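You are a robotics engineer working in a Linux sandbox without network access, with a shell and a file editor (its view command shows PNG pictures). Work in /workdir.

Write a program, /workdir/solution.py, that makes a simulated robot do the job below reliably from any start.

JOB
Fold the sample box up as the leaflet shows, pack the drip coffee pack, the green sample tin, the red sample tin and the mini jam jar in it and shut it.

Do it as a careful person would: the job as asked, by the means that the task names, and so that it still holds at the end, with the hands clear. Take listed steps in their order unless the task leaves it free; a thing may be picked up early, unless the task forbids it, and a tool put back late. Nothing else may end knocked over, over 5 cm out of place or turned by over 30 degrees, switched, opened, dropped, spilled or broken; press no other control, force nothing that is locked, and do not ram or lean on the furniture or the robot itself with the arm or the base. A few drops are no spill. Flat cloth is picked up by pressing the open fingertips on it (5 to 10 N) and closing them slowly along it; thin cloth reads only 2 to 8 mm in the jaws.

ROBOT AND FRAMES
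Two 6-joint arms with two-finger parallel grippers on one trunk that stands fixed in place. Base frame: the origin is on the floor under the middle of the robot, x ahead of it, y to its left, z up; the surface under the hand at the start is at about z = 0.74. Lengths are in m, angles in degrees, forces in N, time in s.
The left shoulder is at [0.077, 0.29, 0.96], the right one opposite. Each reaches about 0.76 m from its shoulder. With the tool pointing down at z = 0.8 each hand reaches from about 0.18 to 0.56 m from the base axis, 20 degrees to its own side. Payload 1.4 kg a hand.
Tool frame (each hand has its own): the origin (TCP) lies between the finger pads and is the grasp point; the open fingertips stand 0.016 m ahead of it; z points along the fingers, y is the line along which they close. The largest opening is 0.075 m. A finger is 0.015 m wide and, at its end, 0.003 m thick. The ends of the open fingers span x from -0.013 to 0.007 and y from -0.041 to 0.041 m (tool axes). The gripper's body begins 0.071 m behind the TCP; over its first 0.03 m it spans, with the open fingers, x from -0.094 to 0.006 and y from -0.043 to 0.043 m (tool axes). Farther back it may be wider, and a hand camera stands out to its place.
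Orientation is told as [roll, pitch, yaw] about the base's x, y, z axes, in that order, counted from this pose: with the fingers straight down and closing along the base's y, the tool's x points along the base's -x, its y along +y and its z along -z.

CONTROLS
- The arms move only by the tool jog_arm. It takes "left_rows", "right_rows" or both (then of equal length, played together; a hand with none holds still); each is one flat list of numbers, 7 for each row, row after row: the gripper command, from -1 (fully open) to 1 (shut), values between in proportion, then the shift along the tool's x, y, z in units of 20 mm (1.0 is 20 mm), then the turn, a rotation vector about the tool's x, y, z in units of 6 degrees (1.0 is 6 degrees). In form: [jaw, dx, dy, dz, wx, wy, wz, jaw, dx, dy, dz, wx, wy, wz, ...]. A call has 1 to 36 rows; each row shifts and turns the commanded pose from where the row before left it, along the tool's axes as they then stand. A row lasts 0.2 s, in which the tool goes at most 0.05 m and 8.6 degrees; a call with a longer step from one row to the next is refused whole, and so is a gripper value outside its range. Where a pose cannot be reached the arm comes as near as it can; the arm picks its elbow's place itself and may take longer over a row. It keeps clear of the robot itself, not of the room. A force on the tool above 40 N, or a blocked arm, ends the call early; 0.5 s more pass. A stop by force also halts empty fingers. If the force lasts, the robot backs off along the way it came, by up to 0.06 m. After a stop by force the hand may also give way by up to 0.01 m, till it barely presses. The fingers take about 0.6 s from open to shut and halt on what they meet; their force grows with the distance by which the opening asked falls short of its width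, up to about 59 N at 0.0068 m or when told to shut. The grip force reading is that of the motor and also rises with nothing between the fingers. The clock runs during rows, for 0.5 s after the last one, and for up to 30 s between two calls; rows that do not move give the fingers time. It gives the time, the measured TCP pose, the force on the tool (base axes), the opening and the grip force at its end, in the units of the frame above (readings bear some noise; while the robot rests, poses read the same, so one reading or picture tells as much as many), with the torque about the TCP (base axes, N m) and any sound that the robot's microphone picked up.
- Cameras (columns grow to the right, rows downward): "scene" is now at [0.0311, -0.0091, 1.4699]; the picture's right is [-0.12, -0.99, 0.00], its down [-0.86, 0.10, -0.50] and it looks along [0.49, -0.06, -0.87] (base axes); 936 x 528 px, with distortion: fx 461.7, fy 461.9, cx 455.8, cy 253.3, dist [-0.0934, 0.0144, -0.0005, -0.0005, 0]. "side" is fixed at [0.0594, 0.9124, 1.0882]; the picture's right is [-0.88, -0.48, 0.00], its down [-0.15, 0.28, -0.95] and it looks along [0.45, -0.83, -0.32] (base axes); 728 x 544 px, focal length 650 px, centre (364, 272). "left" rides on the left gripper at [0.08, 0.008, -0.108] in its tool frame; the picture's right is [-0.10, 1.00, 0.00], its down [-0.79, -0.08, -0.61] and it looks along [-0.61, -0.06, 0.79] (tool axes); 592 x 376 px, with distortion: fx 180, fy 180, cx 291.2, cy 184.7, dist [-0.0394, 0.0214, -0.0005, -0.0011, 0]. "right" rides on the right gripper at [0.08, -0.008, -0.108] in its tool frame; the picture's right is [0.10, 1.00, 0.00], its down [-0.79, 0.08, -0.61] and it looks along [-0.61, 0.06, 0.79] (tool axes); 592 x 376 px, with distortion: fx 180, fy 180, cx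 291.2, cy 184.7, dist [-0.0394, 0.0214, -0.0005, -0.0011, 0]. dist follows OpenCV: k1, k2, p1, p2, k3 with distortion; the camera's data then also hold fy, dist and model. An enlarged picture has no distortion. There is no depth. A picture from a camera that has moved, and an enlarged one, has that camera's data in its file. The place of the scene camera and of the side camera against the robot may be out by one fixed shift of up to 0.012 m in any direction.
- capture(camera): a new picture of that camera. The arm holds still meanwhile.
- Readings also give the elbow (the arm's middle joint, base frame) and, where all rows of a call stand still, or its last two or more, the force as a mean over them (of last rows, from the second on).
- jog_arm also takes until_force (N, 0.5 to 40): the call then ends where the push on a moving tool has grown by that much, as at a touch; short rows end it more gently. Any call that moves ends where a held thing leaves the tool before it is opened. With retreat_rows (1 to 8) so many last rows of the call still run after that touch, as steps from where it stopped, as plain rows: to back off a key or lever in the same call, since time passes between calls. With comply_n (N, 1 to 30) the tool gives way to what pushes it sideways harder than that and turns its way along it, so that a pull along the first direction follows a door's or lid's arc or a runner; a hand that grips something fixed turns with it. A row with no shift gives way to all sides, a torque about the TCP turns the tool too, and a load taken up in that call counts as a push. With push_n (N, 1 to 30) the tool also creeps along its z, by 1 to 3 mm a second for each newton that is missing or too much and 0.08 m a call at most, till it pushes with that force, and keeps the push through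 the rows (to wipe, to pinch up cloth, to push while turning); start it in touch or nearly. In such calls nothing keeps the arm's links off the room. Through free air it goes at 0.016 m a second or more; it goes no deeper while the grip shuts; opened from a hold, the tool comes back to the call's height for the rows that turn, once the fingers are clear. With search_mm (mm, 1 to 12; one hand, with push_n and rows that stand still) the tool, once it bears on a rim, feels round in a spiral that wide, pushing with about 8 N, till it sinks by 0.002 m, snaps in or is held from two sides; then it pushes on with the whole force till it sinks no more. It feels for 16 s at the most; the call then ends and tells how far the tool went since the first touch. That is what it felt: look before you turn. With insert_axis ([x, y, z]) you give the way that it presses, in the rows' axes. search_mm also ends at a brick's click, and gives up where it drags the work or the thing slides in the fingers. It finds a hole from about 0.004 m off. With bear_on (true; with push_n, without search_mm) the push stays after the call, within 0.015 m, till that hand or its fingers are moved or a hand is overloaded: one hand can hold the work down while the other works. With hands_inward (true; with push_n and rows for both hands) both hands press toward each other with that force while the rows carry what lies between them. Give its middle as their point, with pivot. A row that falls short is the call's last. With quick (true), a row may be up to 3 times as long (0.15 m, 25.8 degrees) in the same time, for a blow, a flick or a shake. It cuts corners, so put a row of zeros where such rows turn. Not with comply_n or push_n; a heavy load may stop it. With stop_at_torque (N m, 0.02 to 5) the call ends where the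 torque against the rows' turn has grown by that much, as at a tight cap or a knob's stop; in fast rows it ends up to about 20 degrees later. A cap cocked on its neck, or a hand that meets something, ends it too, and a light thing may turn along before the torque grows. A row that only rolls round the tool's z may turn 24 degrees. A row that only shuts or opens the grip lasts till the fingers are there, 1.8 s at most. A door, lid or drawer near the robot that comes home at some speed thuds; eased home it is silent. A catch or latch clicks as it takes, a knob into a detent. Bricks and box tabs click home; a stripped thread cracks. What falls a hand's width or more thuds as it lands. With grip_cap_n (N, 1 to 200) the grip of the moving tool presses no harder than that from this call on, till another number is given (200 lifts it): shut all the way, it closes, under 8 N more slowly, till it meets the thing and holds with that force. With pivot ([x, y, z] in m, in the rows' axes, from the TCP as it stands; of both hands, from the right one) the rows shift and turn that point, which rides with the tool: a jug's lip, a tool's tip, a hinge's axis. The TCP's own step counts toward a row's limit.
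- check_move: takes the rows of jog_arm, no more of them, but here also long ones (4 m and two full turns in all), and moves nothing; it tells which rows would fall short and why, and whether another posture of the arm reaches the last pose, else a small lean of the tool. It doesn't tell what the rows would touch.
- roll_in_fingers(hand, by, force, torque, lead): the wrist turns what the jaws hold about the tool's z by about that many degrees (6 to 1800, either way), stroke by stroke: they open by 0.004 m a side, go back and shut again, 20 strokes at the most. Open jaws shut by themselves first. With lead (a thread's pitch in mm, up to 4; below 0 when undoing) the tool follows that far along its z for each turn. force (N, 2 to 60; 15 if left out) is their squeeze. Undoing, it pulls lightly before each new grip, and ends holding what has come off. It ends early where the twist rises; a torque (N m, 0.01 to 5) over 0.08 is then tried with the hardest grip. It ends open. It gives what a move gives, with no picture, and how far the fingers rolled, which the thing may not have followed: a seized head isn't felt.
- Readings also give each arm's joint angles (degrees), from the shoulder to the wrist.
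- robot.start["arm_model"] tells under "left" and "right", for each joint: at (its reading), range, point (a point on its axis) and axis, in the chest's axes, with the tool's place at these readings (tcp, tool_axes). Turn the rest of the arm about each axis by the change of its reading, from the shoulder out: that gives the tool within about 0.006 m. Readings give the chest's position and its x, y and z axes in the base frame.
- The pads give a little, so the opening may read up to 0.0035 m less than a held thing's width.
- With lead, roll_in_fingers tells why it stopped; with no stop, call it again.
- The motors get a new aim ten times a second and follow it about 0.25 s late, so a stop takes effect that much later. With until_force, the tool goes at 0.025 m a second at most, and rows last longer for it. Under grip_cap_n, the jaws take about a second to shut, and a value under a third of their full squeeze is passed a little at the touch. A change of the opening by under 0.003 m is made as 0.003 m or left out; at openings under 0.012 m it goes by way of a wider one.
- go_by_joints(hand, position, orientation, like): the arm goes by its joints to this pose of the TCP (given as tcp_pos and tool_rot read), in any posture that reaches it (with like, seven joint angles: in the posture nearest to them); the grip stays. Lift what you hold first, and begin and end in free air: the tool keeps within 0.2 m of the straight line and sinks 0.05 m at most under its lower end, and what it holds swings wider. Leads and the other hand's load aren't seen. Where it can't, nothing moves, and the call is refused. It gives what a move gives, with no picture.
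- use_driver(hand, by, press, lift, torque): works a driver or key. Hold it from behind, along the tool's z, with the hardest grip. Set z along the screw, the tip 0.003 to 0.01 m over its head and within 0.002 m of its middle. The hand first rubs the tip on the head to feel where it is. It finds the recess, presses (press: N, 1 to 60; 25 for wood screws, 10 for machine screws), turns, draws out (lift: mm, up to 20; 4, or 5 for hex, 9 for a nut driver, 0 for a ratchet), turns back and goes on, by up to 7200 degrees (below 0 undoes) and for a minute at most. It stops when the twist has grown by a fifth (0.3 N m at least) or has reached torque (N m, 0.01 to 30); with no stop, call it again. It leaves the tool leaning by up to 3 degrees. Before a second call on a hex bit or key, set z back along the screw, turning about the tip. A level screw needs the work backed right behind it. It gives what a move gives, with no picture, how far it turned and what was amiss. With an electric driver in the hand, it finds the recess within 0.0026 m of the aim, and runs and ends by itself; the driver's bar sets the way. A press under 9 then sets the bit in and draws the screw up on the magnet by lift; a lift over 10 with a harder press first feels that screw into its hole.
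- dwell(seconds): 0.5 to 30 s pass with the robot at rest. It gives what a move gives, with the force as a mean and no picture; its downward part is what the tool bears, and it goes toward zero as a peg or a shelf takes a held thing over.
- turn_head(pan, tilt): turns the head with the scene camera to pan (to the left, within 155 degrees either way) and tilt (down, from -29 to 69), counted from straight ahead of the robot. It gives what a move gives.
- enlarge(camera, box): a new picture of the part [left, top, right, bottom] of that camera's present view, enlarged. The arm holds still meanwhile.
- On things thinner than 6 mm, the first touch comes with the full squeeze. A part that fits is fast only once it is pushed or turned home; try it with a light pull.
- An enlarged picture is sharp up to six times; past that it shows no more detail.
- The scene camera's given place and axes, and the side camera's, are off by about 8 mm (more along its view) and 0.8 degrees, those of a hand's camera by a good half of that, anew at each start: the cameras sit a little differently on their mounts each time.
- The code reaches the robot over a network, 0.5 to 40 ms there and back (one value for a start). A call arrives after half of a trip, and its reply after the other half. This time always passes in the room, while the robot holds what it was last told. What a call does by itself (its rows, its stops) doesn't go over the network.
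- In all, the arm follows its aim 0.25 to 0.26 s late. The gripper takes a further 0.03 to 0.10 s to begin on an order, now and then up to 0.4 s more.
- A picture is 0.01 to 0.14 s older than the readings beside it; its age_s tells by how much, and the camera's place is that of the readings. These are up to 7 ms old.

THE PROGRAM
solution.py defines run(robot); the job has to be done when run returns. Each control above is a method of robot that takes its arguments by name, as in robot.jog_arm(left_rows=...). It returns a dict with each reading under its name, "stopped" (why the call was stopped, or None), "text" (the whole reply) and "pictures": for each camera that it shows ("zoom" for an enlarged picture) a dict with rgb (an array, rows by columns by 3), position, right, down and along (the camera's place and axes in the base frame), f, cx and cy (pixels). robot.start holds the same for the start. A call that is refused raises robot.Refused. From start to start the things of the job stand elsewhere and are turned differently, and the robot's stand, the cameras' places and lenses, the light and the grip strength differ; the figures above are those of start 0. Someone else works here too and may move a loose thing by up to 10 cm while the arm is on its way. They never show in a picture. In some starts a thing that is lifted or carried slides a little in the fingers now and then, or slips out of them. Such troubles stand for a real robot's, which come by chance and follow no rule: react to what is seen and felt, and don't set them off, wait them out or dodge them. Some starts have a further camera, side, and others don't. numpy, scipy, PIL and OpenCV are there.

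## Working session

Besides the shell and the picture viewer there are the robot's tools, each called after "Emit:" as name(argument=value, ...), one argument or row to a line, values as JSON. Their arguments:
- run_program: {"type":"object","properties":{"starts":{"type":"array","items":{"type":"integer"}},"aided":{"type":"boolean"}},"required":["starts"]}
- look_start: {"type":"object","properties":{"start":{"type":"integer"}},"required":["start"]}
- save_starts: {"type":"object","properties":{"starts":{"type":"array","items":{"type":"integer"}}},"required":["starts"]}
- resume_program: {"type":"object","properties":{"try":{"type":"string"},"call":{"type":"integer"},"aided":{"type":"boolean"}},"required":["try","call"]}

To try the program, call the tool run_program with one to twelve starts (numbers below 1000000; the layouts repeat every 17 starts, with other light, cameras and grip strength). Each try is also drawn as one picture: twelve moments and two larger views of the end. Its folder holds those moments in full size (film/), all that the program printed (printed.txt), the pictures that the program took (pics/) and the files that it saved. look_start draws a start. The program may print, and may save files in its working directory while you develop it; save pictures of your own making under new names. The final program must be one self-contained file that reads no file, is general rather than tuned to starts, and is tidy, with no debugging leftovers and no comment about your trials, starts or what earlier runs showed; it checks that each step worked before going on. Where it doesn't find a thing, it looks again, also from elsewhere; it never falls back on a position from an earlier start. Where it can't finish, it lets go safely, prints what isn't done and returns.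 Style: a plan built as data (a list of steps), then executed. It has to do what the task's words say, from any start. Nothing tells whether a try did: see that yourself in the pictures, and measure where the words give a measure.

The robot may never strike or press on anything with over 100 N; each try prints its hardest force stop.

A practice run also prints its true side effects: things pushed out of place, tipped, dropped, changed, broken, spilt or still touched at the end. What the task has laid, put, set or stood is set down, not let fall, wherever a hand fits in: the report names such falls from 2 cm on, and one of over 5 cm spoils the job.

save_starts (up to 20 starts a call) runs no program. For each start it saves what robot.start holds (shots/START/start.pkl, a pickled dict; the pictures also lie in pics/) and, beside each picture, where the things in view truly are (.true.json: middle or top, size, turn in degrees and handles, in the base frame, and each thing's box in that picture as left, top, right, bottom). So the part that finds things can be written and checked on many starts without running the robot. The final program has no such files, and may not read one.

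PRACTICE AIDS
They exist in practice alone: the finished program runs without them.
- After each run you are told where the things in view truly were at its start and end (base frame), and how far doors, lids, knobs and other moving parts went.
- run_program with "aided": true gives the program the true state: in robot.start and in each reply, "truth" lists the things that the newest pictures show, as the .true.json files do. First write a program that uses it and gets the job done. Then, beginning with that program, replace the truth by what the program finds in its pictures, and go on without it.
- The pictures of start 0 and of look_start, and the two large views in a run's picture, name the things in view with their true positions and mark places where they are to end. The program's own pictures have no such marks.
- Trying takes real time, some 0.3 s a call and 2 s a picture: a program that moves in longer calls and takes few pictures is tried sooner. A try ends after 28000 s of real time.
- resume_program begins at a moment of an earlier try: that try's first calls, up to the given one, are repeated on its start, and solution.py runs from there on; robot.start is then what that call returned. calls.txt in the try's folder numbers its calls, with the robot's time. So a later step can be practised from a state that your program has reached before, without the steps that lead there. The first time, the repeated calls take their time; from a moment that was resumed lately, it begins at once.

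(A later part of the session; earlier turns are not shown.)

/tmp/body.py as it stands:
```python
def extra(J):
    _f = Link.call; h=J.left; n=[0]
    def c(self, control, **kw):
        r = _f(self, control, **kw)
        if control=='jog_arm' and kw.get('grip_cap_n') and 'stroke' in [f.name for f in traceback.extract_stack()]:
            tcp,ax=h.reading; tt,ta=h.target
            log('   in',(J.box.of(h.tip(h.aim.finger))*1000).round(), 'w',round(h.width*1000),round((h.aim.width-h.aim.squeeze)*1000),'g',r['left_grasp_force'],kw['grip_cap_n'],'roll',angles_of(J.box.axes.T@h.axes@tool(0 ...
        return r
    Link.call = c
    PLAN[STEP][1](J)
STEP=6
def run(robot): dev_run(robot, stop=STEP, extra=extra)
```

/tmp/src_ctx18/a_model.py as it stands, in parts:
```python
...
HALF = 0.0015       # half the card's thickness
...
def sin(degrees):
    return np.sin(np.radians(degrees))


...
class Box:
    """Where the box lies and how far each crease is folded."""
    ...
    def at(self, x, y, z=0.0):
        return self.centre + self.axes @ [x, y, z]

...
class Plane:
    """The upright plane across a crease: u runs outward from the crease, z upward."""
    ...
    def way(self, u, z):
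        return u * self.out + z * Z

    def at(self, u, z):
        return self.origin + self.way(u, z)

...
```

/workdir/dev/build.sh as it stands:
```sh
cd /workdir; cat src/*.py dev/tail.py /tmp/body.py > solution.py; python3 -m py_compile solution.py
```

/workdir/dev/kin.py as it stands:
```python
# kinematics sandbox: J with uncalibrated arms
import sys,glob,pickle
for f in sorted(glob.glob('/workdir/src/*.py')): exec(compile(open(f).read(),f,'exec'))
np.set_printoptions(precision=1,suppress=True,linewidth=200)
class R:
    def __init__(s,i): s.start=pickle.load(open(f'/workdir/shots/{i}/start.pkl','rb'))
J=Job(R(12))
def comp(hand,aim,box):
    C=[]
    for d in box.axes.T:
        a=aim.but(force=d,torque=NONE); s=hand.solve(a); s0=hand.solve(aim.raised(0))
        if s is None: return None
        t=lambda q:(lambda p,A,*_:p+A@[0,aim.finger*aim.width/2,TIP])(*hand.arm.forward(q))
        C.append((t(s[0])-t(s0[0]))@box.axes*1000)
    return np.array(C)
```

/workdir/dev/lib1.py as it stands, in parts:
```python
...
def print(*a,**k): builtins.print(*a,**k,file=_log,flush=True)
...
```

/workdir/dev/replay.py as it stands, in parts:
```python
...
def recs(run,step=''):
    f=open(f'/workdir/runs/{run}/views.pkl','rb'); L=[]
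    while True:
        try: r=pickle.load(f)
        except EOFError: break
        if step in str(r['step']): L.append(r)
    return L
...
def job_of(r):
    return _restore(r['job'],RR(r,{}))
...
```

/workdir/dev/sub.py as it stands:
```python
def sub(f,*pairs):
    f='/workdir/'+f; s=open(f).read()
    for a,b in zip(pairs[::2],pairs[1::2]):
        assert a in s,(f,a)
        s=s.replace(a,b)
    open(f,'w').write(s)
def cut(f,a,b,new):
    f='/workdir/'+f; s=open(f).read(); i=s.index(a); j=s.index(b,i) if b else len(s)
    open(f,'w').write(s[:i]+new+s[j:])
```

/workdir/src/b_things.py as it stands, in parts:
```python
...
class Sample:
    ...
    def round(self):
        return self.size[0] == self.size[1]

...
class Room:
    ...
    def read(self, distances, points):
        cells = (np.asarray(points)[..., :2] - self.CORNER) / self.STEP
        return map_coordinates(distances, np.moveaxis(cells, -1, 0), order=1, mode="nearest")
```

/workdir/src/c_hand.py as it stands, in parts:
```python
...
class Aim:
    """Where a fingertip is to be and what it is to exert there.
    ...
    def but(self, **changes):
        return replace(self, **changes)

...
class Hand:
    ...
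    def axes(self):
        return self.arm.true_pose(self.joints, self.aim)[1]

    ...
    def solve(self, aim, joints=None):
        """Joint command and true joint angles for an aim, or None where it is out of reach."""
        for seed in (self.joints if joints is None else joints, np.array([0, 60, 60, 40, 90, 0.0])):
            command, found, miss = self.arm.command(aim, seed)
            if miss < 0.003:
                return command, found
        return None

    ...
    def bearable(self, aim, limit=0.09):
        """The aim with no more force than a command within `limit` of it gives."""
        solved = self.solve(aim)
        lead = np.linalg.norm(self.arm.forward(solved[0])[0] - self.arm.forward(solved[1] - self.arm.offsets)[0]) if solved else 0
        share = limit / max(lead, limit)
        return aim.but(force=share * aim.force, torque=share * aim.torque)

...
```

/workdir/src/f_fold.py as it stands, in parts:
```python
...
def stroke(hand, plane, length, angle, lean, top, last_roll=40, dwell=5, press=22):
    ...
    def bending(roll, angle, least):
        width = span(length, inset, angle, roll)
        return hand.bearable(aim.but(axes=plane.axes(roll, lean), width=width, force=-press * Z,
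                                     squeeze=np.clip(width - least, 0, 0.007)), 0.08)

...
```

```bash
cd /workdir; cat dev/views.py; cat dev/replay.py; sed -n 1,249p src/b_sight.py
```

```text
import pickle,sys,cv2,numpy as np
run,step=sys.argv[1],sys.argv[2]
f=open(f'/workdir/runs/{run}/views.pkl','rb'); L=[]
while True:
    try: r=pickle.load(f)
    except EOFError: break
    if 'pic' in r and step in str(r['step']): L.append(r)
sel=L[int(sys.argv[3]):int(sys.argv[4])] if len(sys.argv)>3 else L
print(len(L),[(r['camera'],round(r['job'][1]['time_s'])) for r in sel])
ims=[cv2.resize(cv2.imdecode(r['pic']['rgb'],1)[...,::-1],(640,380)) for r in sel]
while len(ims)%2: ims.append(ims[0]*0)
cv2.imwrite('/tmp/v.png',np.vstack([np.hstack(ims[i:i+2]) for i in range(0,len(ims),2)]))
# offline access to recorded views
exec(open('/workdir/dev/kin.py').read())
_s=open('/workdir/dev/tail.py').read()
import copy
exec(_s[_s.index('def _plain'):_s.index('_step = [0]')])
def recs(run,step=''):
    f=open(f'/workdir/runs/{run}/views.pkl','rb'); L=[]
    while True:
        try: r=pickle.load(f)
        except EOFError: break
        if step in str(r['step']): L.append(r)
    return L
class RR:
    def __init__(s,r,start): s.r=r; s.start=start
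    def capture(s,camera): return {'pictures':{camera:{**s.r['pic'],'rgb':cv2.imdecode(s.r['pic']['rgb'],1)}}}
def job_of(r):
    return _restore(r['job'],RR(r,{}))
def view_of(r):
    J=job_of(r)
    return J,(J.overview() if r['camera']=='scene' else J.look(getattr(J,r['camera'])))
def rgb(r): return cv2.imdecode(r['pic']['rgb'],1)[...,::-1].copy()
def sheet(ims,n=3,name='/tmp/v.png'):
    ims=list(ims)
    while len(ims)%n: ims.append(ims[0]*0)
    cv2.imwrite(name,np.vstack([np.hstack(ims[i:i+n]) for i in range(0,len(ims),n)]))

# --------------------------------------------------------------------------- pictures

class View:
    """A picture, its camera, and colour measures that are taken against the table's."""

    def __init__(self, picture, table=None):
        self.rgb = cv2.GaussianBlur(np.asarray(picture["rgb"], np.float32), (0, 0), 0.7)
        self.eye = np.array(picture["position"], float)
        self.axes = Rotation.from_matrix(np.c_[picture["right"], picture["down"], picture["along"]]).as_matrix()
        self.focal = np.array([picture["f"], picture.get("fy", picture["f"])])
        self.middle = np.array([picture["cx"], picture["cy"]]) - 0.5
        self.dist = picture.get("dist", np.zeros(5))
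        self.size = np.array(self.rgb.shape[1::-1])
        self.free = np.ones(self.rgb.shape[:2], np.uint8)
        self.table = table
        self.sway = (0.001, 0.4)    # how far the camera may be from its pose, m and degrees

    def project(self, points):
        """Pixel places of points; those behind the camera fall far outside."""
        local = (np.asarray(points) - self.eye) @ self.axes
        depth = np.maximum(local[..., 2], 0.2 * np.linalg.norm(local, axis=-1))
        x, y = local[..., 0] / depth, local[..., 1] / depth
        k1, k2, p1, p2, k3 = self.dist
        r = x * x + y * y
        gain = 1 + r * (k1 + r * (k2 + r * k3))
        flat = np.stack([x * gain + 2 * p1 * x * y + p2 * (r + 2 * x * x),
                         y * gain + p1 * (r + 2 * y * y) + 2 * p2 * x * y], -1)
        return np.where((local[..., 2] < depth)[..., None], -9e3, flat * self.focal + self.middle)

    @staticmethod
    def read(image, pixels, order=1):
        return map_coordinates(image, [pixels[..., 1], pixels[..., 0]], order=order, cval=0)

    def hide(self, points, margin=7):
        """Leave out the part of the picture that the hull of these points covers."""
        pixels = self.project(points)
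        pixels = pixels[pixels[:, 0] > -9e3].round().astype(np.int32)
        if len(pixels):
            cv2.fillConvexPoly(self.free, cv2.convexHull(pixels), 0)
            cv2.polylines(self.free, [cv2.convexHull(pixels)], True, 0, 2 * margin)

    def classify(self):
        """Tell card, bare table, and ground (table or floor) apart."""
        if self.table is None:
            self.table = self.table_colour()
        self.colour = self.rgb / self.table.astype(np.float32)
        red, green, blue = np.moveaxis(self.colour, -1, 0)
        self.light = self.colour.mean(-1) + 0.02
        self.warm = np.minimum(red - blue, 2.6 * (red - green))
        hue = (red - blue) / self.light
        self.card = ((hue > 0.42) & (red - green > 0.17 * self.light) & (green > 1.08 * blue)
                     & (green > 0.5 * red) & (self.free > 0)).astype(np.uint8)
        self.bare = ((np.abs(hue) < 0.17) & (np.abs(red + blue - 2 * green) < 0.2 * self.light)
                     & (self.light > 0.5) & (self.light < 1.42) & (self.free > 0)).astype(np.uint8)
        floor = (np.abs(red - green) < 0.12 * self.light) & (self.light > 0.3) & (self.light < 1.42)
        self.ground = (self.bare | floor & (self.free > 0)).astype(np.uint8)
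        return self

    def table_colour(self):
        """The commonest bluish grey on the table top before the robot."""
        pixels = self.project(table_grid((0.28, 0.55), (-0.35, 0.55), 0.006)).reshape(-1, 2)
        pixels = pixels[self.read(self.free, pixels, 0) > 0].round().astype(int)
        colours = self.rgb[pixels[:, 1], pixels[:, 0]] + 1
        tones = np.log(np.c_[colours[:, 0] / colours[:, 2], colours.mean(1) ** 0.25])
        usable = (tones[:, 0] < 0.12) & (colours.mean(1) > 0.45 * np.percentile(colours.mean(1), 80))
        colours, tones = colours[usable], tones[usable]
        if len(colours) < 50:
            raise Trouble("the table is not in view")
        near = np.abs(tones[::max(1, len(tones) // 300), None] - tones).max(-1) < 0.04
        return np.median(colours[near[near.sum(1).argmax()]], 0)

    def from_above(self, image, grid):
        pixels = self.project(grid).astype(np.float32)
        return cv2.remap(image, pixels[..., 0], pixels[..., 1], cv2.INTER_LINEAR)

    def on_plane(self, points, height=TABLE):
        """Where points appear on a level plane."""
        return self.eye + (points - self.eye) * ((height - self.eye[2]) / (points[..., 2:] - self.eye[2]))

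    def nudge(self, shift, spin):
        self.eye = self.eye + shift
        self.axes = twist(spin) @ self.axes


def table_grid(xs, ys, step, height=TABLE):
    return np.stack(np.meshgrid(np.arange(*xs, step), np.arange(*ys, step), [height], indexing="ij"), -1)[:, :, 0]


class Edges:
    """The edges of the box model that a view should show, and the picture across them."""

    def __init__(self, view, box, ignore=()):
        self.view, self.frames = view, box.frames()
        keep = ~np.isin(RIM[0], [NAMES.index(n) for n in ignore])
        index, place, normal = (a[keep] for a in RIM)
        axes, shift = self.frames[0][index], self.frames[1][index]
        place = np.einsum("nij,nj->ni", axes, place) + shift
        normal = np.einsum("nij,nj->ni", axes, normal)
        sight = unit(view.eye - place)
        face = axes[:, :, 2] * np.sign(dot(axes[:, :, 2], sight))[:, None]
        tangent = np.cross(face, normal)
        away = unit(np.cross(tangent, sight))
        away *= np.sign(dot(away, normal))[:, None]
        before, _ = first_hit(self.frames, view.eye, place - 0.003 * normal + HALF * face, index)
        behind, other = first_hit(self.frames, view.eye, place + 0.004 * away, index)
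        level = np.abs(dot(self.frames[0][other, :, 2], face)) > 0.95
        place = place + HALF * face * (dot(normal, sight) < 0)[:, None]
        pixel = view.project(place)
        along = view.project(place + 0.001 * tangent) - pixel
        across = unit(along)[:, ::-1] * [1, -1]
        across *= np.sign(dot(across, view.project(place + 0.001 * away) - pixel))[:, None]
        keep = ((before > 0) & (behind > -0.008) & ~(level & (behind < 0.012))
                & (view.read(view.free, pixel + 4 * across, 0) > 0) & (view.read(view.free, pixel - 4 * across, 0) > 0))
        self.index, self.place, self.pixel, self.across = index[keep], place[keep], pixel[keep], across[keep]
        self.outer = np.isinf(behind[keep])
        self.weight = np.clip(np.linalg.norm(along[keep], axis=1) / 0.7, 0.05, 1)

    def strength(self, reach):
        """How much the picture looks like each edge, at half-pixel offsets across it."""
        view = self.view
        offsets = np.arange(-reach - 3, reach + 3.1, 0.5)
        line = self.pixel[:, None] + offsets[:, None] * self.across[:, None]
        side = 1.8 * self.across[:, None, ::-1] * [1, -1]
        warm = sum(view.read(view.warm, line + k * side) for k in (-1, 0, 1)) / 3
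        card, ground = view.read(view.card, line, 0), view.read(view.ground, line, 0)
        inner, outer = warm[:, 3:-9], warm[:, 9:-3]
        contrast = (inner - outer) / (np.maximum(np.maximum(inner, outer), 0) + 0.12)
        to_ground = contrast * (card[:, :-12] | card[:, 3:-9] | card[:, 5:-7]) * ground[:, 12:]
        to_card = 1.6 * np.abs(contrast) * card[:, :-12] * card[:, 12:]
        known = (card | ground)[:, [len(offsets) // 2 - 6, len(offsets) // 2 + 6]].all(1)
        return offsets[6:-6], np.where(self.outer[:, None], to_ground, to_card), known

    def match(self, reach):
        """Offset in pixels of the likeliest edge for each point, and whether there is one."""
        offsets, strength, known = self.strength(reach)
        best = np.clip((strength * (1 - 0.4 * (offsets / (reach + 1)) ** 2)).argmax(1), 1, len(offsets) - 2)
        low, peak, high = (strength[np.arange(len(best)), best + k] for k in (-1, 0, 1))
        fine = np.clip((low - high) / (2 * np.minimum(low - 2 * peak + high, -1e-6)), -1, 1)
        return offsets[best] + 0.5 * fine, peak > 0.2, known

    def gradient(self):
        """Change of each edge's offset with the place of its point."""
        return np.stack([dot(self.view.project(self.place + 1e-4 * d) - self.pixel, self.across)
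                         for d in np.eye(3)], 1) / 1e-4


def agreement(view, box, ignore=()):
    """A score for how well the model explains the view; it counts edge points."""
    edges = Edges(view, box, ignore)
    _, strength, known = edges.strength(1.5)
    score = (edges.weight * known) @ (np.minimum(strength.max(1) / 0.4, 1) - 0.45)
    keep = ~np.isin(FACES[0], [NAMES.index(n) for n in ignore])
    index, place = (a[keep] for a in FACES)
    place = np.einsum("nij,nj->ni", edges.frames[0][index], place) + edges.frames[1][index]
    return score - 0.7 * view.read(view.ground, view.project(place), 0).sum()


def refine(views, box, reaches, slide=0.03, bend=None, ignore=()):
    """Fit the box's place, the cameras' poses and the creases named in `bend` to the edges.

    `slide`, each view's `sway` and the values of `bend` tell how uncertain they are; `reaches`
    are the distances (mm) over which edges are sought, round by round.  Returns for each
    view the share of the expected edges that were found, and their number."""
    bend = bend or {}
    sways = [[view.sway[0]] * 3 + [np.radians(view.sway[1])] * 3 for view in views]
    spread = np.r_[slide, slide, 8 * slide, np.radians(list(bend.values())), np.ravel(sways)]
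    total = np.zeros(len(spread))
    for reach in reaches:
        blocks = []
        for k, view in enumerate(views):
            edges = Edges(view, box, ignore)
            pixels = max(2, round(0.001 * reach * view.focal[0] / np.linalg.norm(box.centre - view.eye)))
            offset, found, known = edges.match(pixels)
            grad = edges.gradient()
            columns = [grad[:, :2], np.cross(edges.place - box.centre, grad)[:, 2:]]
            for name in bend:
                axes, shift = (f[NAMES.index(name)] for f in edges.frames)
                lever = edges.place - axes @ PANELS[name].hinge - shift
                moved = np.isin(edges.index, [NAMES.index(n) for n in carried_by(name)])
                columns.append((moved * (np.cross(lever, grad) @ axes @ PANELS[name].axis))[:, None])
            own = -np.c_[grad, np.cross(edges.place - view.eye, grad)]
            columns += [own * (i == k) for i in range(len(views))]
            blocks.append((np.hstack(columns) * spread, offset, found * edges.weight * np.where(edges.outer, 0.3, 0.06),
                           np.full(len(offset), pixels), edges.outer & known, edges.outer & found, np.full(len(offset), k)))
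        jacobian, offset, trust, pixels, known, found, source = (np.concatenate(part) for part in zip(*blocks))
        step = np.zeros(len(spread))
        for share in np.geomspace(1, 1 / 6, 6):
            weight = trust / (1 + ((offset - jacobian @ step) / np.maximum(0.7, share * pixels)) ** 2)
            step = np.linalg.solve(jacobian.T @ (weight[:, None] * jacobian) + np.eye(len(step)),
                                   jacobian.T @ (weight * offset) - total)
        found &= np.abs(offset - jacobian @ step) < 1.5
        total += step
        place, creases, cameras = np.split(step * spread, [3, 3 + len(bend)])
        box.centre[:2] += place[:2]
        box.yaw += np.degrees(place[2])
        for name, change in zip(bend, creases):
            box.angle[name] += np.degrees(change)
        for view, change in zip(views, cameras.reshape(-1, 6)):
            view.nudge(change[:3], change[3:])
    counts = np.bincount(source[found], minlength=len(views))
    return counts / np.maximum(np.bincount(source[known | found], minlength=len(views)), 1), counts


def search_box(view, box, yaws, reach=1.0, step=0.004):
    """Find the box by its silhouette, within `reach` of where it was thought to be."""
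    grid = table_grid((-0.1, 0.95), (-0.5, 0.95), step)
    evidence = view.from_above(view.card.astype(np.float32) - view.bare, grid)
    distance = np.linalg.norm((grid - box.centre)[..., :2], axis=-1)
    half = int(0.36 / step)
    best = (-np.inf,)
    for yaw in yaws:
        trial = Box(box.centre, yaw, box.angle)
        shape = np.zeros((2 * half + 1,) * 2, np.float32)
        for outline in trial.outlines():
            cells = (view.on_plane(outline) - box.centre)[:, 1::-1] / step + half
            cv2.fillConvexPoly(shape, (cells * 16).round().astype(np.int32), 1, shift=4)
        pattern = 1.6 * shape - 0.6 * cv2.dilate(shape, np.ones((9, 9)))
        score = cv2.filter2D(evidence, -1, pattern, borderType=cv2.BORDER_CONSTANT) / np.abs(pattern).sum()
        score -= 0.1 * distance + (distance > reach)
        cell = np.unravel_index(score.argmax(), score.shape)
        best = max(best, (score[cell], yaw, tuple(grid[cell])))
    box.yaw, box.centre[:2] = best[1], best[2][:2]


def fit_box(views, box, unsure):
    """The box as the views show it, or None.  `unsure` gives the range of each crease that may have moved."""
    loose = [n for name in unsure for n in carried_by(name)]
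    bend = {name: 8 if name in unsure else 3 for name in NAMES[1:] if name in unsure or box.angle[name] > 12}
    cameras, fits = [(view.eye, view.axes) for view in views], []
    for reach in (0, 0.05, 0.25):
        trial = box.copy()
        for view, camera in zip(views, cameras):
            view.eye, view.axes = camera
        if reach:
            search_box(views[0], trial, box.yaw + np.linspace(-1, 1, 21) * (10 + 140 * reach), reach)
        refine(views[:1], trial, (22, 14, 8), ignore=loose)
        refine(views, trial, (8, 5, 3), ignore=loose)
        for name in list(unsure) * min(2, len(unsure)):
            angles = np.arange(*unsure[name], 4.0)
            trials = [Box(trial.centre, trial.yaw, {**trial.angle, name: angle}) for angle in angles]
            trial.angle[name] = angles[np.argmax([sum(agreement(view, t) for view in views) for t in trials])]
        shares, counts = refine(views, trial, (6, 4, 2, 2), bend=bend)
        share = (counts.sum() / np.maximum(counts / np.maximum(shares, 0.01), 1).sum())
        if share > 0.7 and counts.sum() > 50:
            fits.append((share * counts.sum(), reach, trial))
            if share > 0.82:
                break
    return max(fits)[2] if fits else None
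```

```bash
cd /workdir; cat dev/kin.py | head -30; cat > /tmp/k1.py <<'P'
exec(open('/workdir/dev/replay.py').read())
np.set_printoptions(precision=1, suppress=True, linewidth=200)
R=[r for r in recs('151_start87','right wall') if 'pic' in r]
J=job_of(R[1]); h=J.left
for name,box in (('right wall',Box((0.40,0.175),-34)),('right wall',Box((0.425,0.17),-4)),('right wall',Box((0.41,0.15),38)),('left wall',Box((0.40,0.175),-34)),('left wall',Box((0.41,0.15),0)),('right wing',Box((0.40,0.1),-8))):
  pl=Plane(box,name)
  for lean in ((0,15,-15) if 'right' in name else (-15,)):
    s=''
    for roll in (13,25,35):
        for k in (0,0.45,0.7):
            a=Aim(pl.at(-0.033,HALF),pl.axes(roll,lean),0.05,-pl.outer,force=22*(-Z+k*sin(roll)*pl.out))
            s+=f' {-h.bearable(a,0.08).force[2]:.1f}' if h.solve(a) else ' --'
        s+=' |'
    print(name,box.yaw,lean,s, h.solve(a)[0] if h.solve(a) else '')
P
python3 /tmp/k1.py
```

```text
# kinematics sandbox: J with uncalibrated arms
import sys,glob,pickle
for f in sorted(glob.glob('/workdir/src/*.py')): exec(compile(open(f).read(),f,'exec'))
np.set_printoptions(precision=1,suppress=True,linewidth=200)
class R:
    def __init__(s,i): s.start=pickle.load(open(f'/workdir/shots/{i}/start.pkl','rb'))
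J=Job(R(12))
def comp(hand,aim,box):
    C=[]
    for d in box.axes.T:
        a=aim.but(force=d,torque=NONE); s=hand.solve(a); s0=hand.solve(aim.raised(0))
        if s is None: return None
        t=lambda q:(lambda p,A,*_:p+A@[0,aim.finger*aim.width/2,TIP])(*hand.arm.forward(q))
        C.append((t(s[0])-t(s0[0]))@box.axes*1000)
    return np.array(C)
right wall -34 0  18.2 22.0 22.0 | 13.7 19.2 22.0 | 11.3 16.8 22.0 | [ 25.5  41.9 125.9  -1.8  79.4 -99.8]
right wall -34 15  17.3 20.0 21.7 | 14.0 18.6 22.0 | 12.1 17.1 21.6 | [ 33.1  45.4 124.2  -5.7  91.9 -92.6]
right wall -34 -15  20.1 22.0 22.0 | 14.7 21.4 22.0 | 12.0 18.5 22.0 | [  17.6   42.3  122.4    4.6   67.7 -108.4]
right wall -4 0  19.0 22.0 22.0 | 14.8 20.5 22.0 | 12.5 18.4 22.0 | [ 25.2  48.9 112.    4.1  96.3 -74. ]
right wall -4 15  18.9 21.1 22.0 | 16.4 20.9 22.0 | 14.5 20.1 22.0 | [ 30.4  55.8 100.4  10.9 106.8 -66. ]
right wall -4 -15  17.8 21.6 22.0 | 13.3 18.6 22.0 | 11.1 16.3 22.0 | [ 18.5  45.6 118.6  -0.1  84.7 -80.7]
right wall 38 0  22.0 22.0 22.0 | 21.4 22.0 22.0 | 19.0 22.0 22.0 | [ 26.1  56.1  95.5  26.1 117.3 -30.2]
right wall 38 15  22.0 22.0 22.0 | 20.8 22.0 22.0 | 19.1 22.0 22.0 | [ 27.2  70.9  67.9  46.9 122.2 -18.3]
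right wall 38 -15  19.5 22.0 22.0 | 16.4 20.2 22.0 | 15.0 19.0 21.7 | [ 23.6  46.8 115.7   8.7 111.7 -40.3]
left wall -34 -15  22.0 22.0 22.0 | 22.0 22.0 22.0 | 21.6 22.0 22.0 | [  19.    67.9   76.1   86.7   84.2 -106. ]
left wall 0 -15  22.0 22.0 22.0 | 22.0 22.0 22.0 | 22.0 22.0 22.0 | [ 20.7  68.5  74.1  81.9  66.4 -76.3]
right wing -8 0  18.5 22.0 22.0 | 13.9 19.6 22.0 | 11.5 17.2 22.0 | [  6.4  42.8 124.2  -1.9  83.2 -93.9]
right wing -8 15  17.9 20.6 22.0 | 14.6 19.4 22.0 | 12.6 18.1 22.0 | [ 13.6  46.9 120.4  -3.5  95.6 -86.8]
right wing -8 -15  19.6 22.0 22.0 | 14.3 20.8 22.0 | 11.6 17.9 22.0 | [  -1.5   42.3  122.9    2.    71.2 -101.8]
```

```bash
cd /workdir; python3 dev/views.py 151_start87 "right wall" 24 30
```

```text
52 [('scene', 255), ('left', 255), ('scene', 259), ('left', 259), ('scene', 261), ('left', 261)]
```

```bash
cd /workdir; python3 dev/views.py 151_start87 "right wall" 32 36
python3 - <<'P'
exec(open('/workdir/dev/sub.py').read())
sub('src/f_fold.py','''aim.but(axes=plane.axes(roll, lean), width=width, force=-press * Z,
                                     squeeze=np.clip(width - least, 0, 0.007)), 0.08)''','''aim.but(axes=plane.axes(roll, lean), width=width, force=press * plane.way(0.45 * sin(roll), -1),
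                                     squeeze=np.clip(width - least, 0, 0.007)), 0.08)''')
P
sh dev/build.sh
```

```text
52 [('scene', 277), ('left', 277), ('scene', 290), ('left', 290)]
```

View /tmp/v.png

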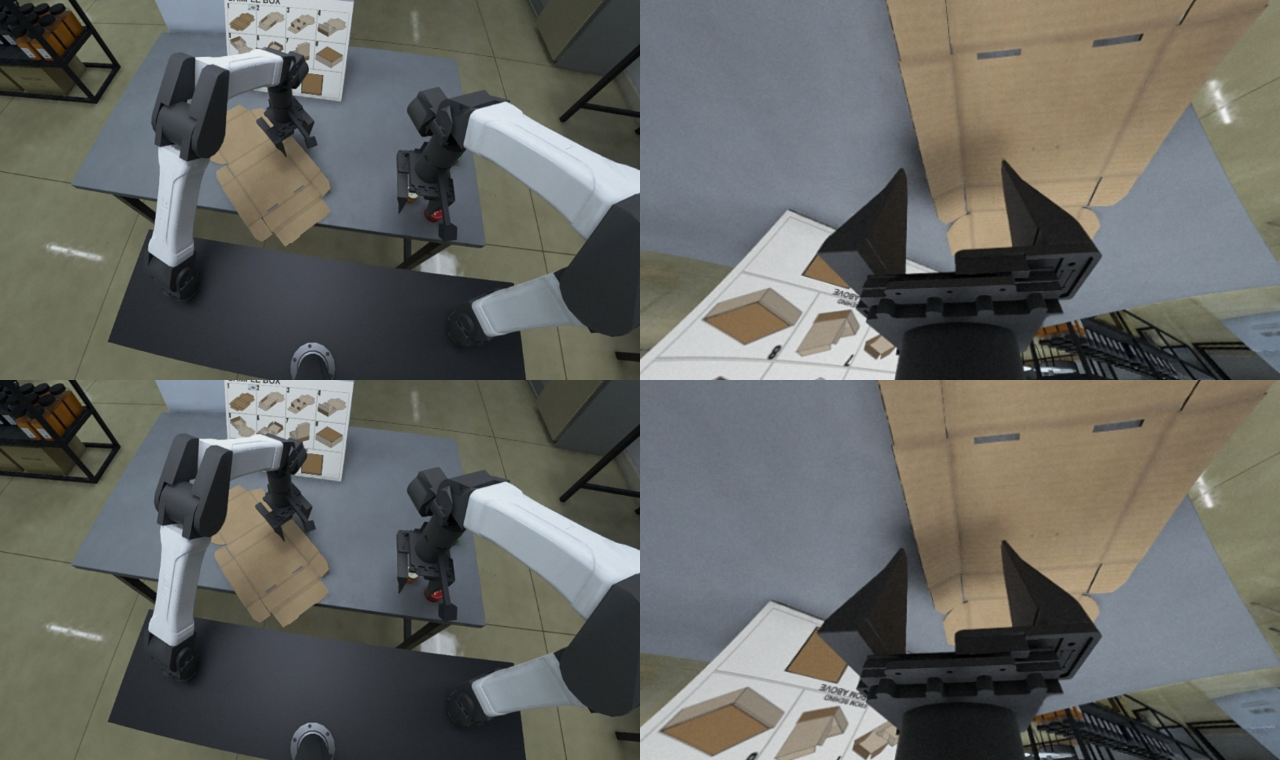

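Emit:
resume_program(
  try="151_start87",
  call=119,
  aided=true,
)

```text
start 87: the program ran to its end; ended at 270 s after 101 calls; force stops 0; side effects: none; picture: runs/153_start87/film.png
truly, at the start (base frame, m): sample box middle [0.479, 0.123, 0.741], turned -27.0 degrees; drip coffee pack middle [0.489, -0.297, 0.754], turned 61.0 degrees; sample box inside top [0.48, 0.124, 0.743], turned -27.0 degrees; sample tin middle [0.624, -0.115, 0.754], turned -159.0 degrees; sample tin middle [0.361, -0.121, 0.754], turned 11.0 degrees; mini jam jar middle [0.397, -0.198, 0.757], turned 133.0 degrees; sample box left front ear middle [0.332, 0.081, 0.741], turned to -0.0 degrees (shut 90.0, open 0.0); sample box wall top middle [0.418, 0.005, 0.741], turned to -0.0 degrees (shut 90.0, open 0.0); sample box front wall middle [0.431, 0.03, 0.741], turned to -0.0 degrees (shut 90.0, open 0.0); sample box inner wall middle [0.405, -0.02, 0.741], turned to -0.0 degrees (shut 90.0, open 0.0); sample box left side middle [0.38, 0.174, 0.741], turned to 0.0 degrees (shut 90.0, open 0.0); sample box right front ear middle [0.53, -0.022, 0.741], turned to -0.0 degrees (shut 90.0, open 0.0); sample box left back ear middle [0.428, 0.266, 0.741], turned to 0.0 degrees (shut 90.0, open 0.0); sample box right side middle [0.579, 0.071, 0.741], turned to 0.0 degrees (shut 90.0, open 0.0); sample box back wall middle [0.527, 0.215, 0.741], turned to -0.0 degrees (shut 90.0, open 0.0); sample box right back ear middle [0.626, 0.163, 0.741], turned to 0.0 degrees (shut 90.0, open 0.0)
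truly, at the end (base frame, m): sample box middle [0.369, 0.206, 0.742], turned -42.0 degrees; drip coffee pack middle [0.489, -0.297, 0.754], turned 61.0 degrees; sample box inside top [0.37, 0.207, 0.743], turned -42.0 degrees; sample tin middle [0.546, -0.367, 0.755], turned -160.0 degrees; sample tin middle [0.353, -0.297, 0.755], turned 11.0 degrees; mini jam jar middle [0.395, -0.228, 0.757], turned 133.0 degrees; sample box right side middle [0.439, 0.144, 0.766], turned to 74.8 degrees (shut 90.0, open 0.0); sample box right front ear middle [0.368, 0.066, 0.766], turned to 0.0 degrees (shut 90.0, open 0.0); sample box right back ear middle [0.508, 0.221, 0.766], turned to 0.0 degrees (shut 90.0, open 0.0); sample box front wall middle [0.3, 0.129, 0.742], turned to 0.0 degrees (shut 90.0, open 0.0); sample box back wall middle [0.439, 0.284, 0.741], turned to -0.0 degrees (shut 90.0, open 0.0); sample box wall top middle [0.281, 0.107, 0.742], turned to -0.0 degrees (shut 90.0, open 0.0); sample box inner wall middle [0.262, 0.087, 0.742], turned to 0.0 degrees (shut 90.0, open 0.0); sample box left side middle [0.286, 0.281, 0.742], turned to 0.1 degrees (shut 90.0, open 0.0); sample box right lid wing middle [0.583, 0.292, 0.742], turned to 0.0 degrees (shut 90.0, open 0.0); sample box lid middle [0.505, 0.357, 0.741], turned to -0.0 degrees (shut 90.0, open 0.0)
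truly, parts that move: sample box left front ear turns from 90 (shut) to 0 (open) degrees: -0 at the start, -0.1 to -0 on the way, -0.1 at the end; sample box wall top turns from 90 (shut) to 0 (open) degrees: -0 at the start, -0 to -0 on the way, -0 at the end; sample box front wall turns from 90 (shut) to 0 (open) degrees: -0 at the start, -0 to 0.1 on the way, 0 at the end; sample box inner wall turns from 90 (shut) to 0 (open) degrees: -0 at the start, -0 to -0 on the way, 0 at the end; sample box left side turns from 90 (shut) to 0 (open) degrees: 0 at the start, 0 to 0.1 on the way, 0.1 at the end; sample box right front ear turns from 90 (shut) to 0 (open) degrees: -0 at the start, -0 to -0 on the way, 0 at the end; sample box left back ear turns from 90 (shut) to 0 (open) degrees: 0 at the start, 0 to 0.1 on the way, 0 at the end; sample box right side turns from 90 (shut) to 0 (open) degrees: 0 at the start, 0 to 128.9 on the way, 74.8 at the end
```

```bash
cd /workdir; cat runs/$(ls runs | tail -1)/log.txt | cut -c1-150 | head -60;  cat > /tmp/k1.py <<'P'
exec(open('/workdir/dev/replay.py').read())
np.set_printoptions(precision=1, suppress=True, linewidth=200)
R=[r for r in recs('151_start87','right wall') if 'pic' in r]
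J=job_of(R[1]); h=J.left
print(h.arm.range)
for yaw in (-34,-41.9):
  for c in ((0.40,0.175),(0.38,0.21),(0.42,0.14)):
    pl=Plane(Box(c,yaw),'right wall')
    print(yaw,c,[h.solve(Aim(pl.at(-0.033,HALF),pl.axes(roll,0),0.05,-pl.outer))[0][5].round() for roll in (-2,13,35)])
P
python3 /tmp/k1.py
```

```text
140 resumed /workdir/runs/152_start87/steps.pkl fold the right wall up 0.0
140 == 6 fold the right wall up (call 119, real 0) [0.399 0.175 y-34 t0 ]
142   fit [ 4.1 -4.6] -0 err [ 6.3 -8.7] 0.0 R=1/0 (0.2s)
148    in [62.  0.  9.] w 69 65 g 13.1 15 roll -3.0 F [3.1, -1.4, 22.9] -23.0 [-5.  8.] t0 R=1 RW=0]
151    in [63. -2.  6.] w 57 56 g 0.0 15 roll 39.0 F [1.5, 0.0, 8.9] -16.0 [-6.  8.] 0 R=14 RW=0]
154   fit [-0.6 -1. ] -0 err [ 5.8 -8.6] -0.1 R=12/14 (0.3s)
162    in [63.  1.  9.] w 67 65 g 6.6 15 roll -3.0 F [5.6, -2.4, 22.2] -23.0 [-5.  9.] 0 R=15 RW=0]
164    in [63. -2.  5.] w 55 55 g 0.6 15 roll 39.0 F [2.8, -0.5, 7.7] -16.0 [-8. 10.] 0 R=61 RW=0]
168   fit [-3.5  1.8] -0 err [ 4.2 -7.9] -0.3 R=23/28 (0.2s)
173    in [55.  1.  9.] w 70 65 g 15.6 12 roll -1.0 F [0.9, -0.5, 23.5] -24.0 [-4.  8.] 0 R=30 RW=0]
176    in [61. -6.  8.] w 42 50 g 12.3 12 roll 40.0 F [0.8, -0.9, 10.1] -16.0 [-22.  20.] 0 R=54 RW=0]
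178    in [58. -8.  4.] w 17 15 g 0.0 18 roll 40.0 F [-1.1, 0.7, 10.1] -15.0 [-24.  20.] 0 R=31 RW=0]
187   fit [-19.3  12.4] -3 err [ 4.9 -7.5] 0.1 R=21/24 (0.3s)
194    in [56. -1.  9.] w 69 65 g 14.2 12 roll -1.0 F [0.9, -0.7, 23.3] -24.0 [-5.  7.] 0 R=26 RW=0]
196    in [56. -6.  5.] w 51 51 g 0.9 12 roll 39.0 F [1.5, 0.2, 8.0] -16.0 [-16.  14.] 0 R=66 RW=0]
200   fit [-11.5   8.1] -2 err [ 4.3 -6.4] 0.2 R=34/34 (0.3s)
206    in [51.  1.  7.] w 68 65 g 7.7 12 roll 1.0 F [1.1, -0.9, 24.8] -24.0 [-5.  6.] 0 R=37 RW=0]
208    !! stopped in row 8 (left hand): the arm was blocked (hand on something outside) c
208    in [63. -2. 12.] w 40 39 g 1.8 12 roll 43.0 F [0.9, -0.8, -0.6] -17.0 [-21.  20.] 1 R=64 RW=0]
213   fit [-21.5  15.6] -2 err [ 3.8 -6.8] -0.6 R=36/36 (0.3s)
216   fit [-3.   3.1] 0 err [ 0.8 -3.7] -0.5  (0.1s)
226   fit [12.3  2.5] 3 err [ 1.7 -4.9] 0.0  (0.1s)
230   fit [ 3.6 -3.5] -0 err [ 5.3 -8.4] -0.1 R=35/35 (0.3s)
236    in [50.  0.  8.] w 65 65 g 1.9 12 roll 0.0 F [2.3, -0.9, 23.2] -24.0 [-4.  8.] 0 R=44 RW=0]
239    in [53. -6.  6.] w 38 37 g 7.6 12 roll 40.0 F [1.4, 0.0, 9.7] -15.0 [-24.  24.] 0 R=75 RW=0]
241    in [54. -5. 11.] w 31 18 g 15.2 18 roll 42.0 F [-3.3, 1.2, 14.1] -15.0 [-24.  24.] 0 R=82 RW=0]
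244   fit [-23.2  20.2] -4 err [ 6.2 -8.3] -0.7 R=40/40 (0.7s)
246   fit [-2.2  2.6] 0 err [ 4.  -5.7] -0.6 R=40/40 (0.3s)
252    in [47. -3.  7.] w 66 65 g 0.1 12 roll 2.0 F [0.6, -0.5, 25.4] -24.0 [-3.  5.] 0 R=51 RW=0]
255    in [52. -6.  4.] w 34 32 g 0.3 12 roll 40.0 F [-1.4, 0.9, 11.2] -16.0 [-6.  6.]  R=113 RW=0]
256    in [53. -9.  4.] w 19 20 g 0.2 18 roll 40.0 F [2.3, -0.9, 7.2] -16.0 [-8.  7.]  R=129 RW=0]
266   fit [-2.7  0.5] -1 err [ 5.3 -6.2] -0.3 R=75/75 (0.3s)
269   fit [-0.3  0.3] 0 err [ 5.1 -6. ] -0.2 R=74/75 (0.3s)
[[-148.  173.]
 [ -88.  118.]
 [   2.  175.]
 [ -88.   88.]
 [   2.  178.]
 [-118.  118.]]
-34 (0.4, 0.175) [np.float64(-101.0), np.float64(-101.0), np.float64(-101.0)]
-34 (0.38, 0.21) [np.float64(-104.0), np.float64(-104.0), np.float64(-105.0)]
-34 (0.42, 0.14) [np.float64(-98.0), np.float64(-98.0), np.float64(-98.0)]
-41.9 (0.4, 0.175) [np.float64(-107.0), np.float64(-108.0), np.float64(-109.0)]
-41.9 (0.38, 0.21) [np.float64(-110.0), np.float64(-112.0), np.float64(-112.0)]
-41.9 (0.42, 0.14) [np.float64(-105.0), np.float64(-106.0), np.float64(-106.0)]
```

```bash
cd /workdir; grep -n "stroke(\|Plane(\|span(" src/*.py | grep -v "^src/f_fold"; cat dev/sub.py; sed -n 1,225p src/h_lid.py
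```

```text
src/g_front.py:14:        self.plane = Plane(box, "front wall", -0.02)
src/h_lid.py:54:        self.plane, self.flap = Plane(box, "back wall", along), np.clip(box.angle["flap"], 45, 68)
def sub(f,*pairs):
    f='/workdir/'+f; s=open(f).read()
    for a,b in zip(pairs[::2],pairs[1::2]):
        assert a in s,(f,a)
        s=s.replace(a,b)
    open(f,'w').write(s)
def cut(f,a,b,new):
    f='/workdir/'+f; s=open(f).read(); i=s.index(a); j=s.index(b,i) if b else len(s)
    open(f,'w').write(s[:i]+new+s[j:])


# ---------------------------------------------------------------------------- packing

def packing_pose(job):
    """Where the lid's edges are folded and the box is packed."""
    corners = [(0.137, 0.145), (0.137, 0.265), (0.07, 0.325), (0.09, 0.0)]
    return work_pose(job, (0.385, 0.06, -15), corners, (-0.0815, 0.205))


def is_packed(job, sample):
    """Whether the right hand's camera shows the sample standing in its place in the box."""
    x, y, yaw, leans = sample.slot
    if not job.box.contains(sample.place):
        return False
    job.watch(job.right, lambda box: grasp(box.at(x, y, HALF), box.yaw + yaw, leans[0], 0.06).raised(0.075))
    sample.place = job.box.at(x, y, HALF)
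    if fit_sample(job.look(job.right), sample, 0.02) > 0.7:
        corners = job.box.of(sample.solid(sample.yaw) + sample.place)
        return bool((np.abs(corners[:, :2] - (0, 0.003)) < (0.079, 0.066)).all())
    find_samples(job, [sample])
    return False


def pack(job, name):
    """Put a sample in its place in the box."""
    sample = next(sample for sample in job.samples if sample.name == name)
    x, y, yaw, leans = sample.slot

    def put(_, lean):
        return grasp(job.box.at(x, y, HALF), job.box.yaw + yaw, lean, OPEN)

    job.park(job.left)
    for _ in range(6):
        if is_packed(job, sample):
            return
        bring_back(job)
        if choose_grasp(job, sample, put, leans):
            carry(job, sample, put, leans, 0.072)
        else:
            set_aside(job, sample, partial(within_reach, job))
    raise Trouble(f"the {name} does not get into the box")


# ---------------------------------------------------------------------------- the lid

SPRUNG = {"back wall": 46, "lid": 20, "flap": 52}      # a lid that has not caught comes to rest about so


class Lid:
    """Aims about the lid, for the angles `back` of the back wall and `lid` of the lid's own crease."""

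    def __init__(self, box, along=0.0):
        self.plane, self.flap = Plane(box, "back wall", along), np.clip(box.angle["flap"], 45, 68)

    @staticmethod
    def spot(back, lid, reach, gap=0.0):
        """A place on the lid's outer face."""
        return 0.0505 * ray(back) + reach * ray(back + lid) - gap * ray(back + lid + 90)

    def pinching(self, back, lid, pull=0, reach=0.021, width=0.003, squeeze=OPEN, **more):
        """The flap lies between the left hand's fingers."""
        plane, total = self.plane, back + lid
        flap = total + np.interp(total, (0, 30), (self.flap, 47))
        return Aim(plane.at(*self.spot(back, lid, 0.1483) + reach * ray(flap)), plane.axes(flap - 90, -min(28, 12 + 0.3 * total)),
                   width, 0, plane.way(*pull * ray(total + 60)), squeeze=squeeze, **more)

    def pushing(self, back, lid, reach, tilt, push, gap=0.003):
        """The left hand's closed fingers push the lid."""
        plane = self.plane
        return Aim(plane.at(*self.spot(back, lid, reach, gap)), plane.axes(-tilt, np.interp(tilt, (15, 30), (-15, -28))), 0, 0,
                   plane.way(*push * ray(back + lid + 90)))

    def tucking(self, y, push=0, tilt=17, z=0.063):
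        """The upright back of the right hand's closed fingers meets the flap's edge."""
        return Aim(self.plane.at(y - 0.079, z), self.plane.axes(tilt, -12), 0, 0, self.plane.way(push, 0))


def look_at_lid(job):
    """Measure the lid from behind; returns the angles of its two creases."""
    job.watch(job.left, lambda box: Lid(box).pushing(20, 0, 0.22, 40, 0), {"back wall": (0, 95), "lid": (0, 95)})
    return job.box.angle["back wall"], job.box.angle["lid"]


def hold_box(job):
    """Hold the box down by a tin in it, leaning out of the lid's way."""
    tin = next(sample for sample in job.samples if sample.name == "green tin")
    hold_down(job, job.right, (*tin.slot[:2], HALF + tin.size[2]), job.box.axes.T @ turn(X, 45) @ tool(), 0, 11)


def lay_lid_flat(job):
    """If the lid stands up, push it back and press it to the table."""
    if job.box.angle["back wall"] < 10:
        return
    job.park(job.right, wide=True)
    back, lid = look_at_lid(job)
    if back + lid > 140:
        raise Trouble("the lid is stuck half shut")
    hand, aims = job.left, Lid(job.box)
    reach = aims.spot(back, lid, 0.135, -0.075)
    before = Aim(aims.plane.at(*reach), aims.plane.axes(0, -15), 0)
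    hand.travel(before.raised(0.07), 0.26)
    pushes = [aims.pushing(*row, 0.12, 0, -push, -0.004) for *row, push in
              ((0.6 * back, lid, 1), (0.2 * back, lid, 1.5), (0, 0.7 * lid, 2), (0, 0.3 * lid, 3), (0, 0, 6))]
    hand.insist(before, *pushes, step=0.02)
    job.link.wait(5)
    hand.let_go(0.12)
    if sum(look_at_lid(job)) > 50:
        raise Trouble("the lid does not lie down")


def crease_back_wall(job):
    """Pull the lid up by its flap, till it stays high enough for a finger to get under it."""
    hand = job.left
    for attempt in range(5):
        back, lid = look_at_lid(job)
        if back + lid > 22 - 2 * attempt:
            return back, lid
        aims = Lid(job.box)
        hand.insist(aims.pinching(back, lid, 0, 0.065, 0.03, 0))
        hand.settle(0.003)
        hand.insist(aims.pinching(back, lid, 0, 0.021, 0.03, 0), step=0.015)
        hand.settle(0.003)
        hand.insist(aims.pinching(back, lid, rows=3), rest=5, grip=12)
        hand.trim = np.zeros(6)
        hand.insist(*[aims.pinching(angle, 5, 2) for angle in np.linspace(back + 8, 65, 6)], step=0.025)
        job.link.wait(4)
        free = partial(aims.pinching, 30, 3, 0, width=0.06, squeeze=0)
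        hand.insist(aims.pinching(50, 4, 1), aims.pinching(34, 3), free(rows=3), free(reach=0.085), rest=0)
        job.box.angle["back wall"] = 32
    raise Trouble("the back wall does not come up")


def swing_lid(job, back, lid):
    """Push the back wall up and the lid over, till the flap hangs above the front wall."""
    hand, aims = job.left, Lid(job.box)
    under = aims.pushing(back, lid, 0.115, 48, 0, 0.05)
    under.tip[2] = max(under.tip[2], TABLE + 0.02)
    hand.insist(under.but(tip=under.tip + aims.plane.way(0.06, 0)), under)
    hand.trim = np.zeros(6)
    raising = [(15, 25, 0.11, 52, 1.5), (30, 25, 0.095, 54, 2), (46, 25, 0.07, 54, 2.5), (62, 25, 0.045, 52, 3.2),
               (78, 22, 0.04, 48, 3.5), (90, 18, 0.04, 45, 3.5)]
    hand.insist(*[aims.pushing(*row) for row in raising if row[0] + row[1] > back + lid + 5], step=0.025)
    job.link.wait(4)
    offset = hand.follow([aims.pushing(90, angle, reach, 42, push) for angle, reach, push in
                          ((14, 0.075, 2.5), (16, 0.125, 2), (26, 0.128, 2.2), (34, 0.125, 1.8))], tolerance=0.005, most=0.015, tries=2)
    job.link.wait(3)
    held = job.right.aim.raised(0)
    if not job.right.insist(held, held.but(tip=held.tip - 0.05 * held.axes[:, 2]), held.but(tip=held.tip - 0.12 * Y + 0.06 * Z), rest=0):
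        job.park(job.right)
    hand.follow([aims.pushing(90, *row, 1.7) for row in ((45, 0.118, 38), (56, 0.108, 34), (66, 0.097, 30))],
                offset, 0.003, 0.015, tries=2)


def look_at_flap(job):
    """Measure the lid and its flap from beside the front wall."""
    job.watch(job.right, lambda box: Lid(box, -0.01).tucking(-0.135, 0, 22, 0.07), {"lid": (44, 97), "flap": (-5, 110)})
    return job.box.angle["lid"], job.box.angle["flap"]


def lower_lid(job, angle, push, offset=NONE):
    return job.left.follow([Lid(job.box).pushing(90, angle, 0.075, 35, push)], offset, 0.003, 0.015, tries=2)


def tuck_flap(job):
    """Guide the flap in behind the front wall as the lid comes down, unless it holds the lid down already."""
    hand, offset = job.right, lower_lid(job, 64, 3)
    job.box.angle.update({"back wall": 90, "lid": 64})
    lid, _ = look_at_flap(job)
    if lid < 50 or job.box.angle["back wall"] < 78:
        raise Trouble("the lid is stuck")
    if lid > 76:
        return False
    offset = lower_lid(job, 64, 3.5, offset)
    tucking = Lid(job.box, -0.01).tucking
    hand.insist(tucking(-0.112, 0, 12))
    hand.settle(0.003)
    hand.trim = np.zeros(6)
    lead = hand.follow([tucking(*row) for row in ((-0.096, 1, 12), (-0.084, 2, 12), (-0.073, 2.5, 15), (-0.063, 2.8, 18))],
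                       tolerance=0.003, most=0.012, tries=2)
    offset = lower_lid(job, 70, 5, offset)
    hand.follow([tucking(-0.063, 2.8, 19)], lead, 0.003, 0.012, tries=2)
    lower_lid(job, 80, 4, lower_lid(job, 76, 5, offset))
    hand.insist(tucking(-0.085), tucking(-0.13, z=0.07), rest=0)
    job.box.angle["lid"] = 85
    return True


def press_lid(job, seconds):
    """Press the lid home, then lift the finger a little; returns the angle at which the lid stays."""
    pushing = Lid(job.box).pushing
    job.left.insist(pushing(90, 90, 0.075, 30, 8).but(rows=4))
    job.link.wait(seconds)
    job.left.insist(pushing(90, 90, 0.075, 30, 0), pushing(90, 68, 0.075, 35, 0))
    job.link.wait(5)
    lid, flap = look_at_flap(job)
    return lid if flap > 58 else 0


def is_shut(job):
    """Whether the scene camera sees the outline of a shut box, and card all over it."""
    view = job.stand_back()
    job.box = fit_box([view], job.box, ()) or job.box
    hull = np.zeros_like(view.card)
    cv2.fillConvexPoly(hull, cv2.convexHull(view.project(np.vstack(job.box.outlines())).round().astype(np.int32)), 1)
    card = cv2.morphologyEx(view.card, cv2.MORPH_CLOSE, np.ones((7, 7))) & cv2.dilate(hull, np.ones((25, 25)))
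    return (card & hull).sum() > 0.85 * (card | hull).sum()


def shut_lid(job):
    job.park(job.right)
    hold_box(job)
    swing_lid(job, *crease_back_wall(job))
    with suppress(Trouble):
        tuck_flap(job)
        for attempt in range(6):
            lid, flap = look_at_flap(job)
            if (lid < 76 or flap < 58) and tuck_flap(job):
                continue
            if press_lid(job, 5 + 5 * attempt) > 88.5 - attempt:
                break
    job.left.insist(*[Lid(job.box).pushing(90, angle, 0.085, tilt, 0) for angle, tilt in ((55, 36), (30, 42), (0, 45))], rest=0)
    if not is_shut(job):
        job.box.angle.update(SPRUNG)
        raise Trouble("the lid does not stay shut")
```

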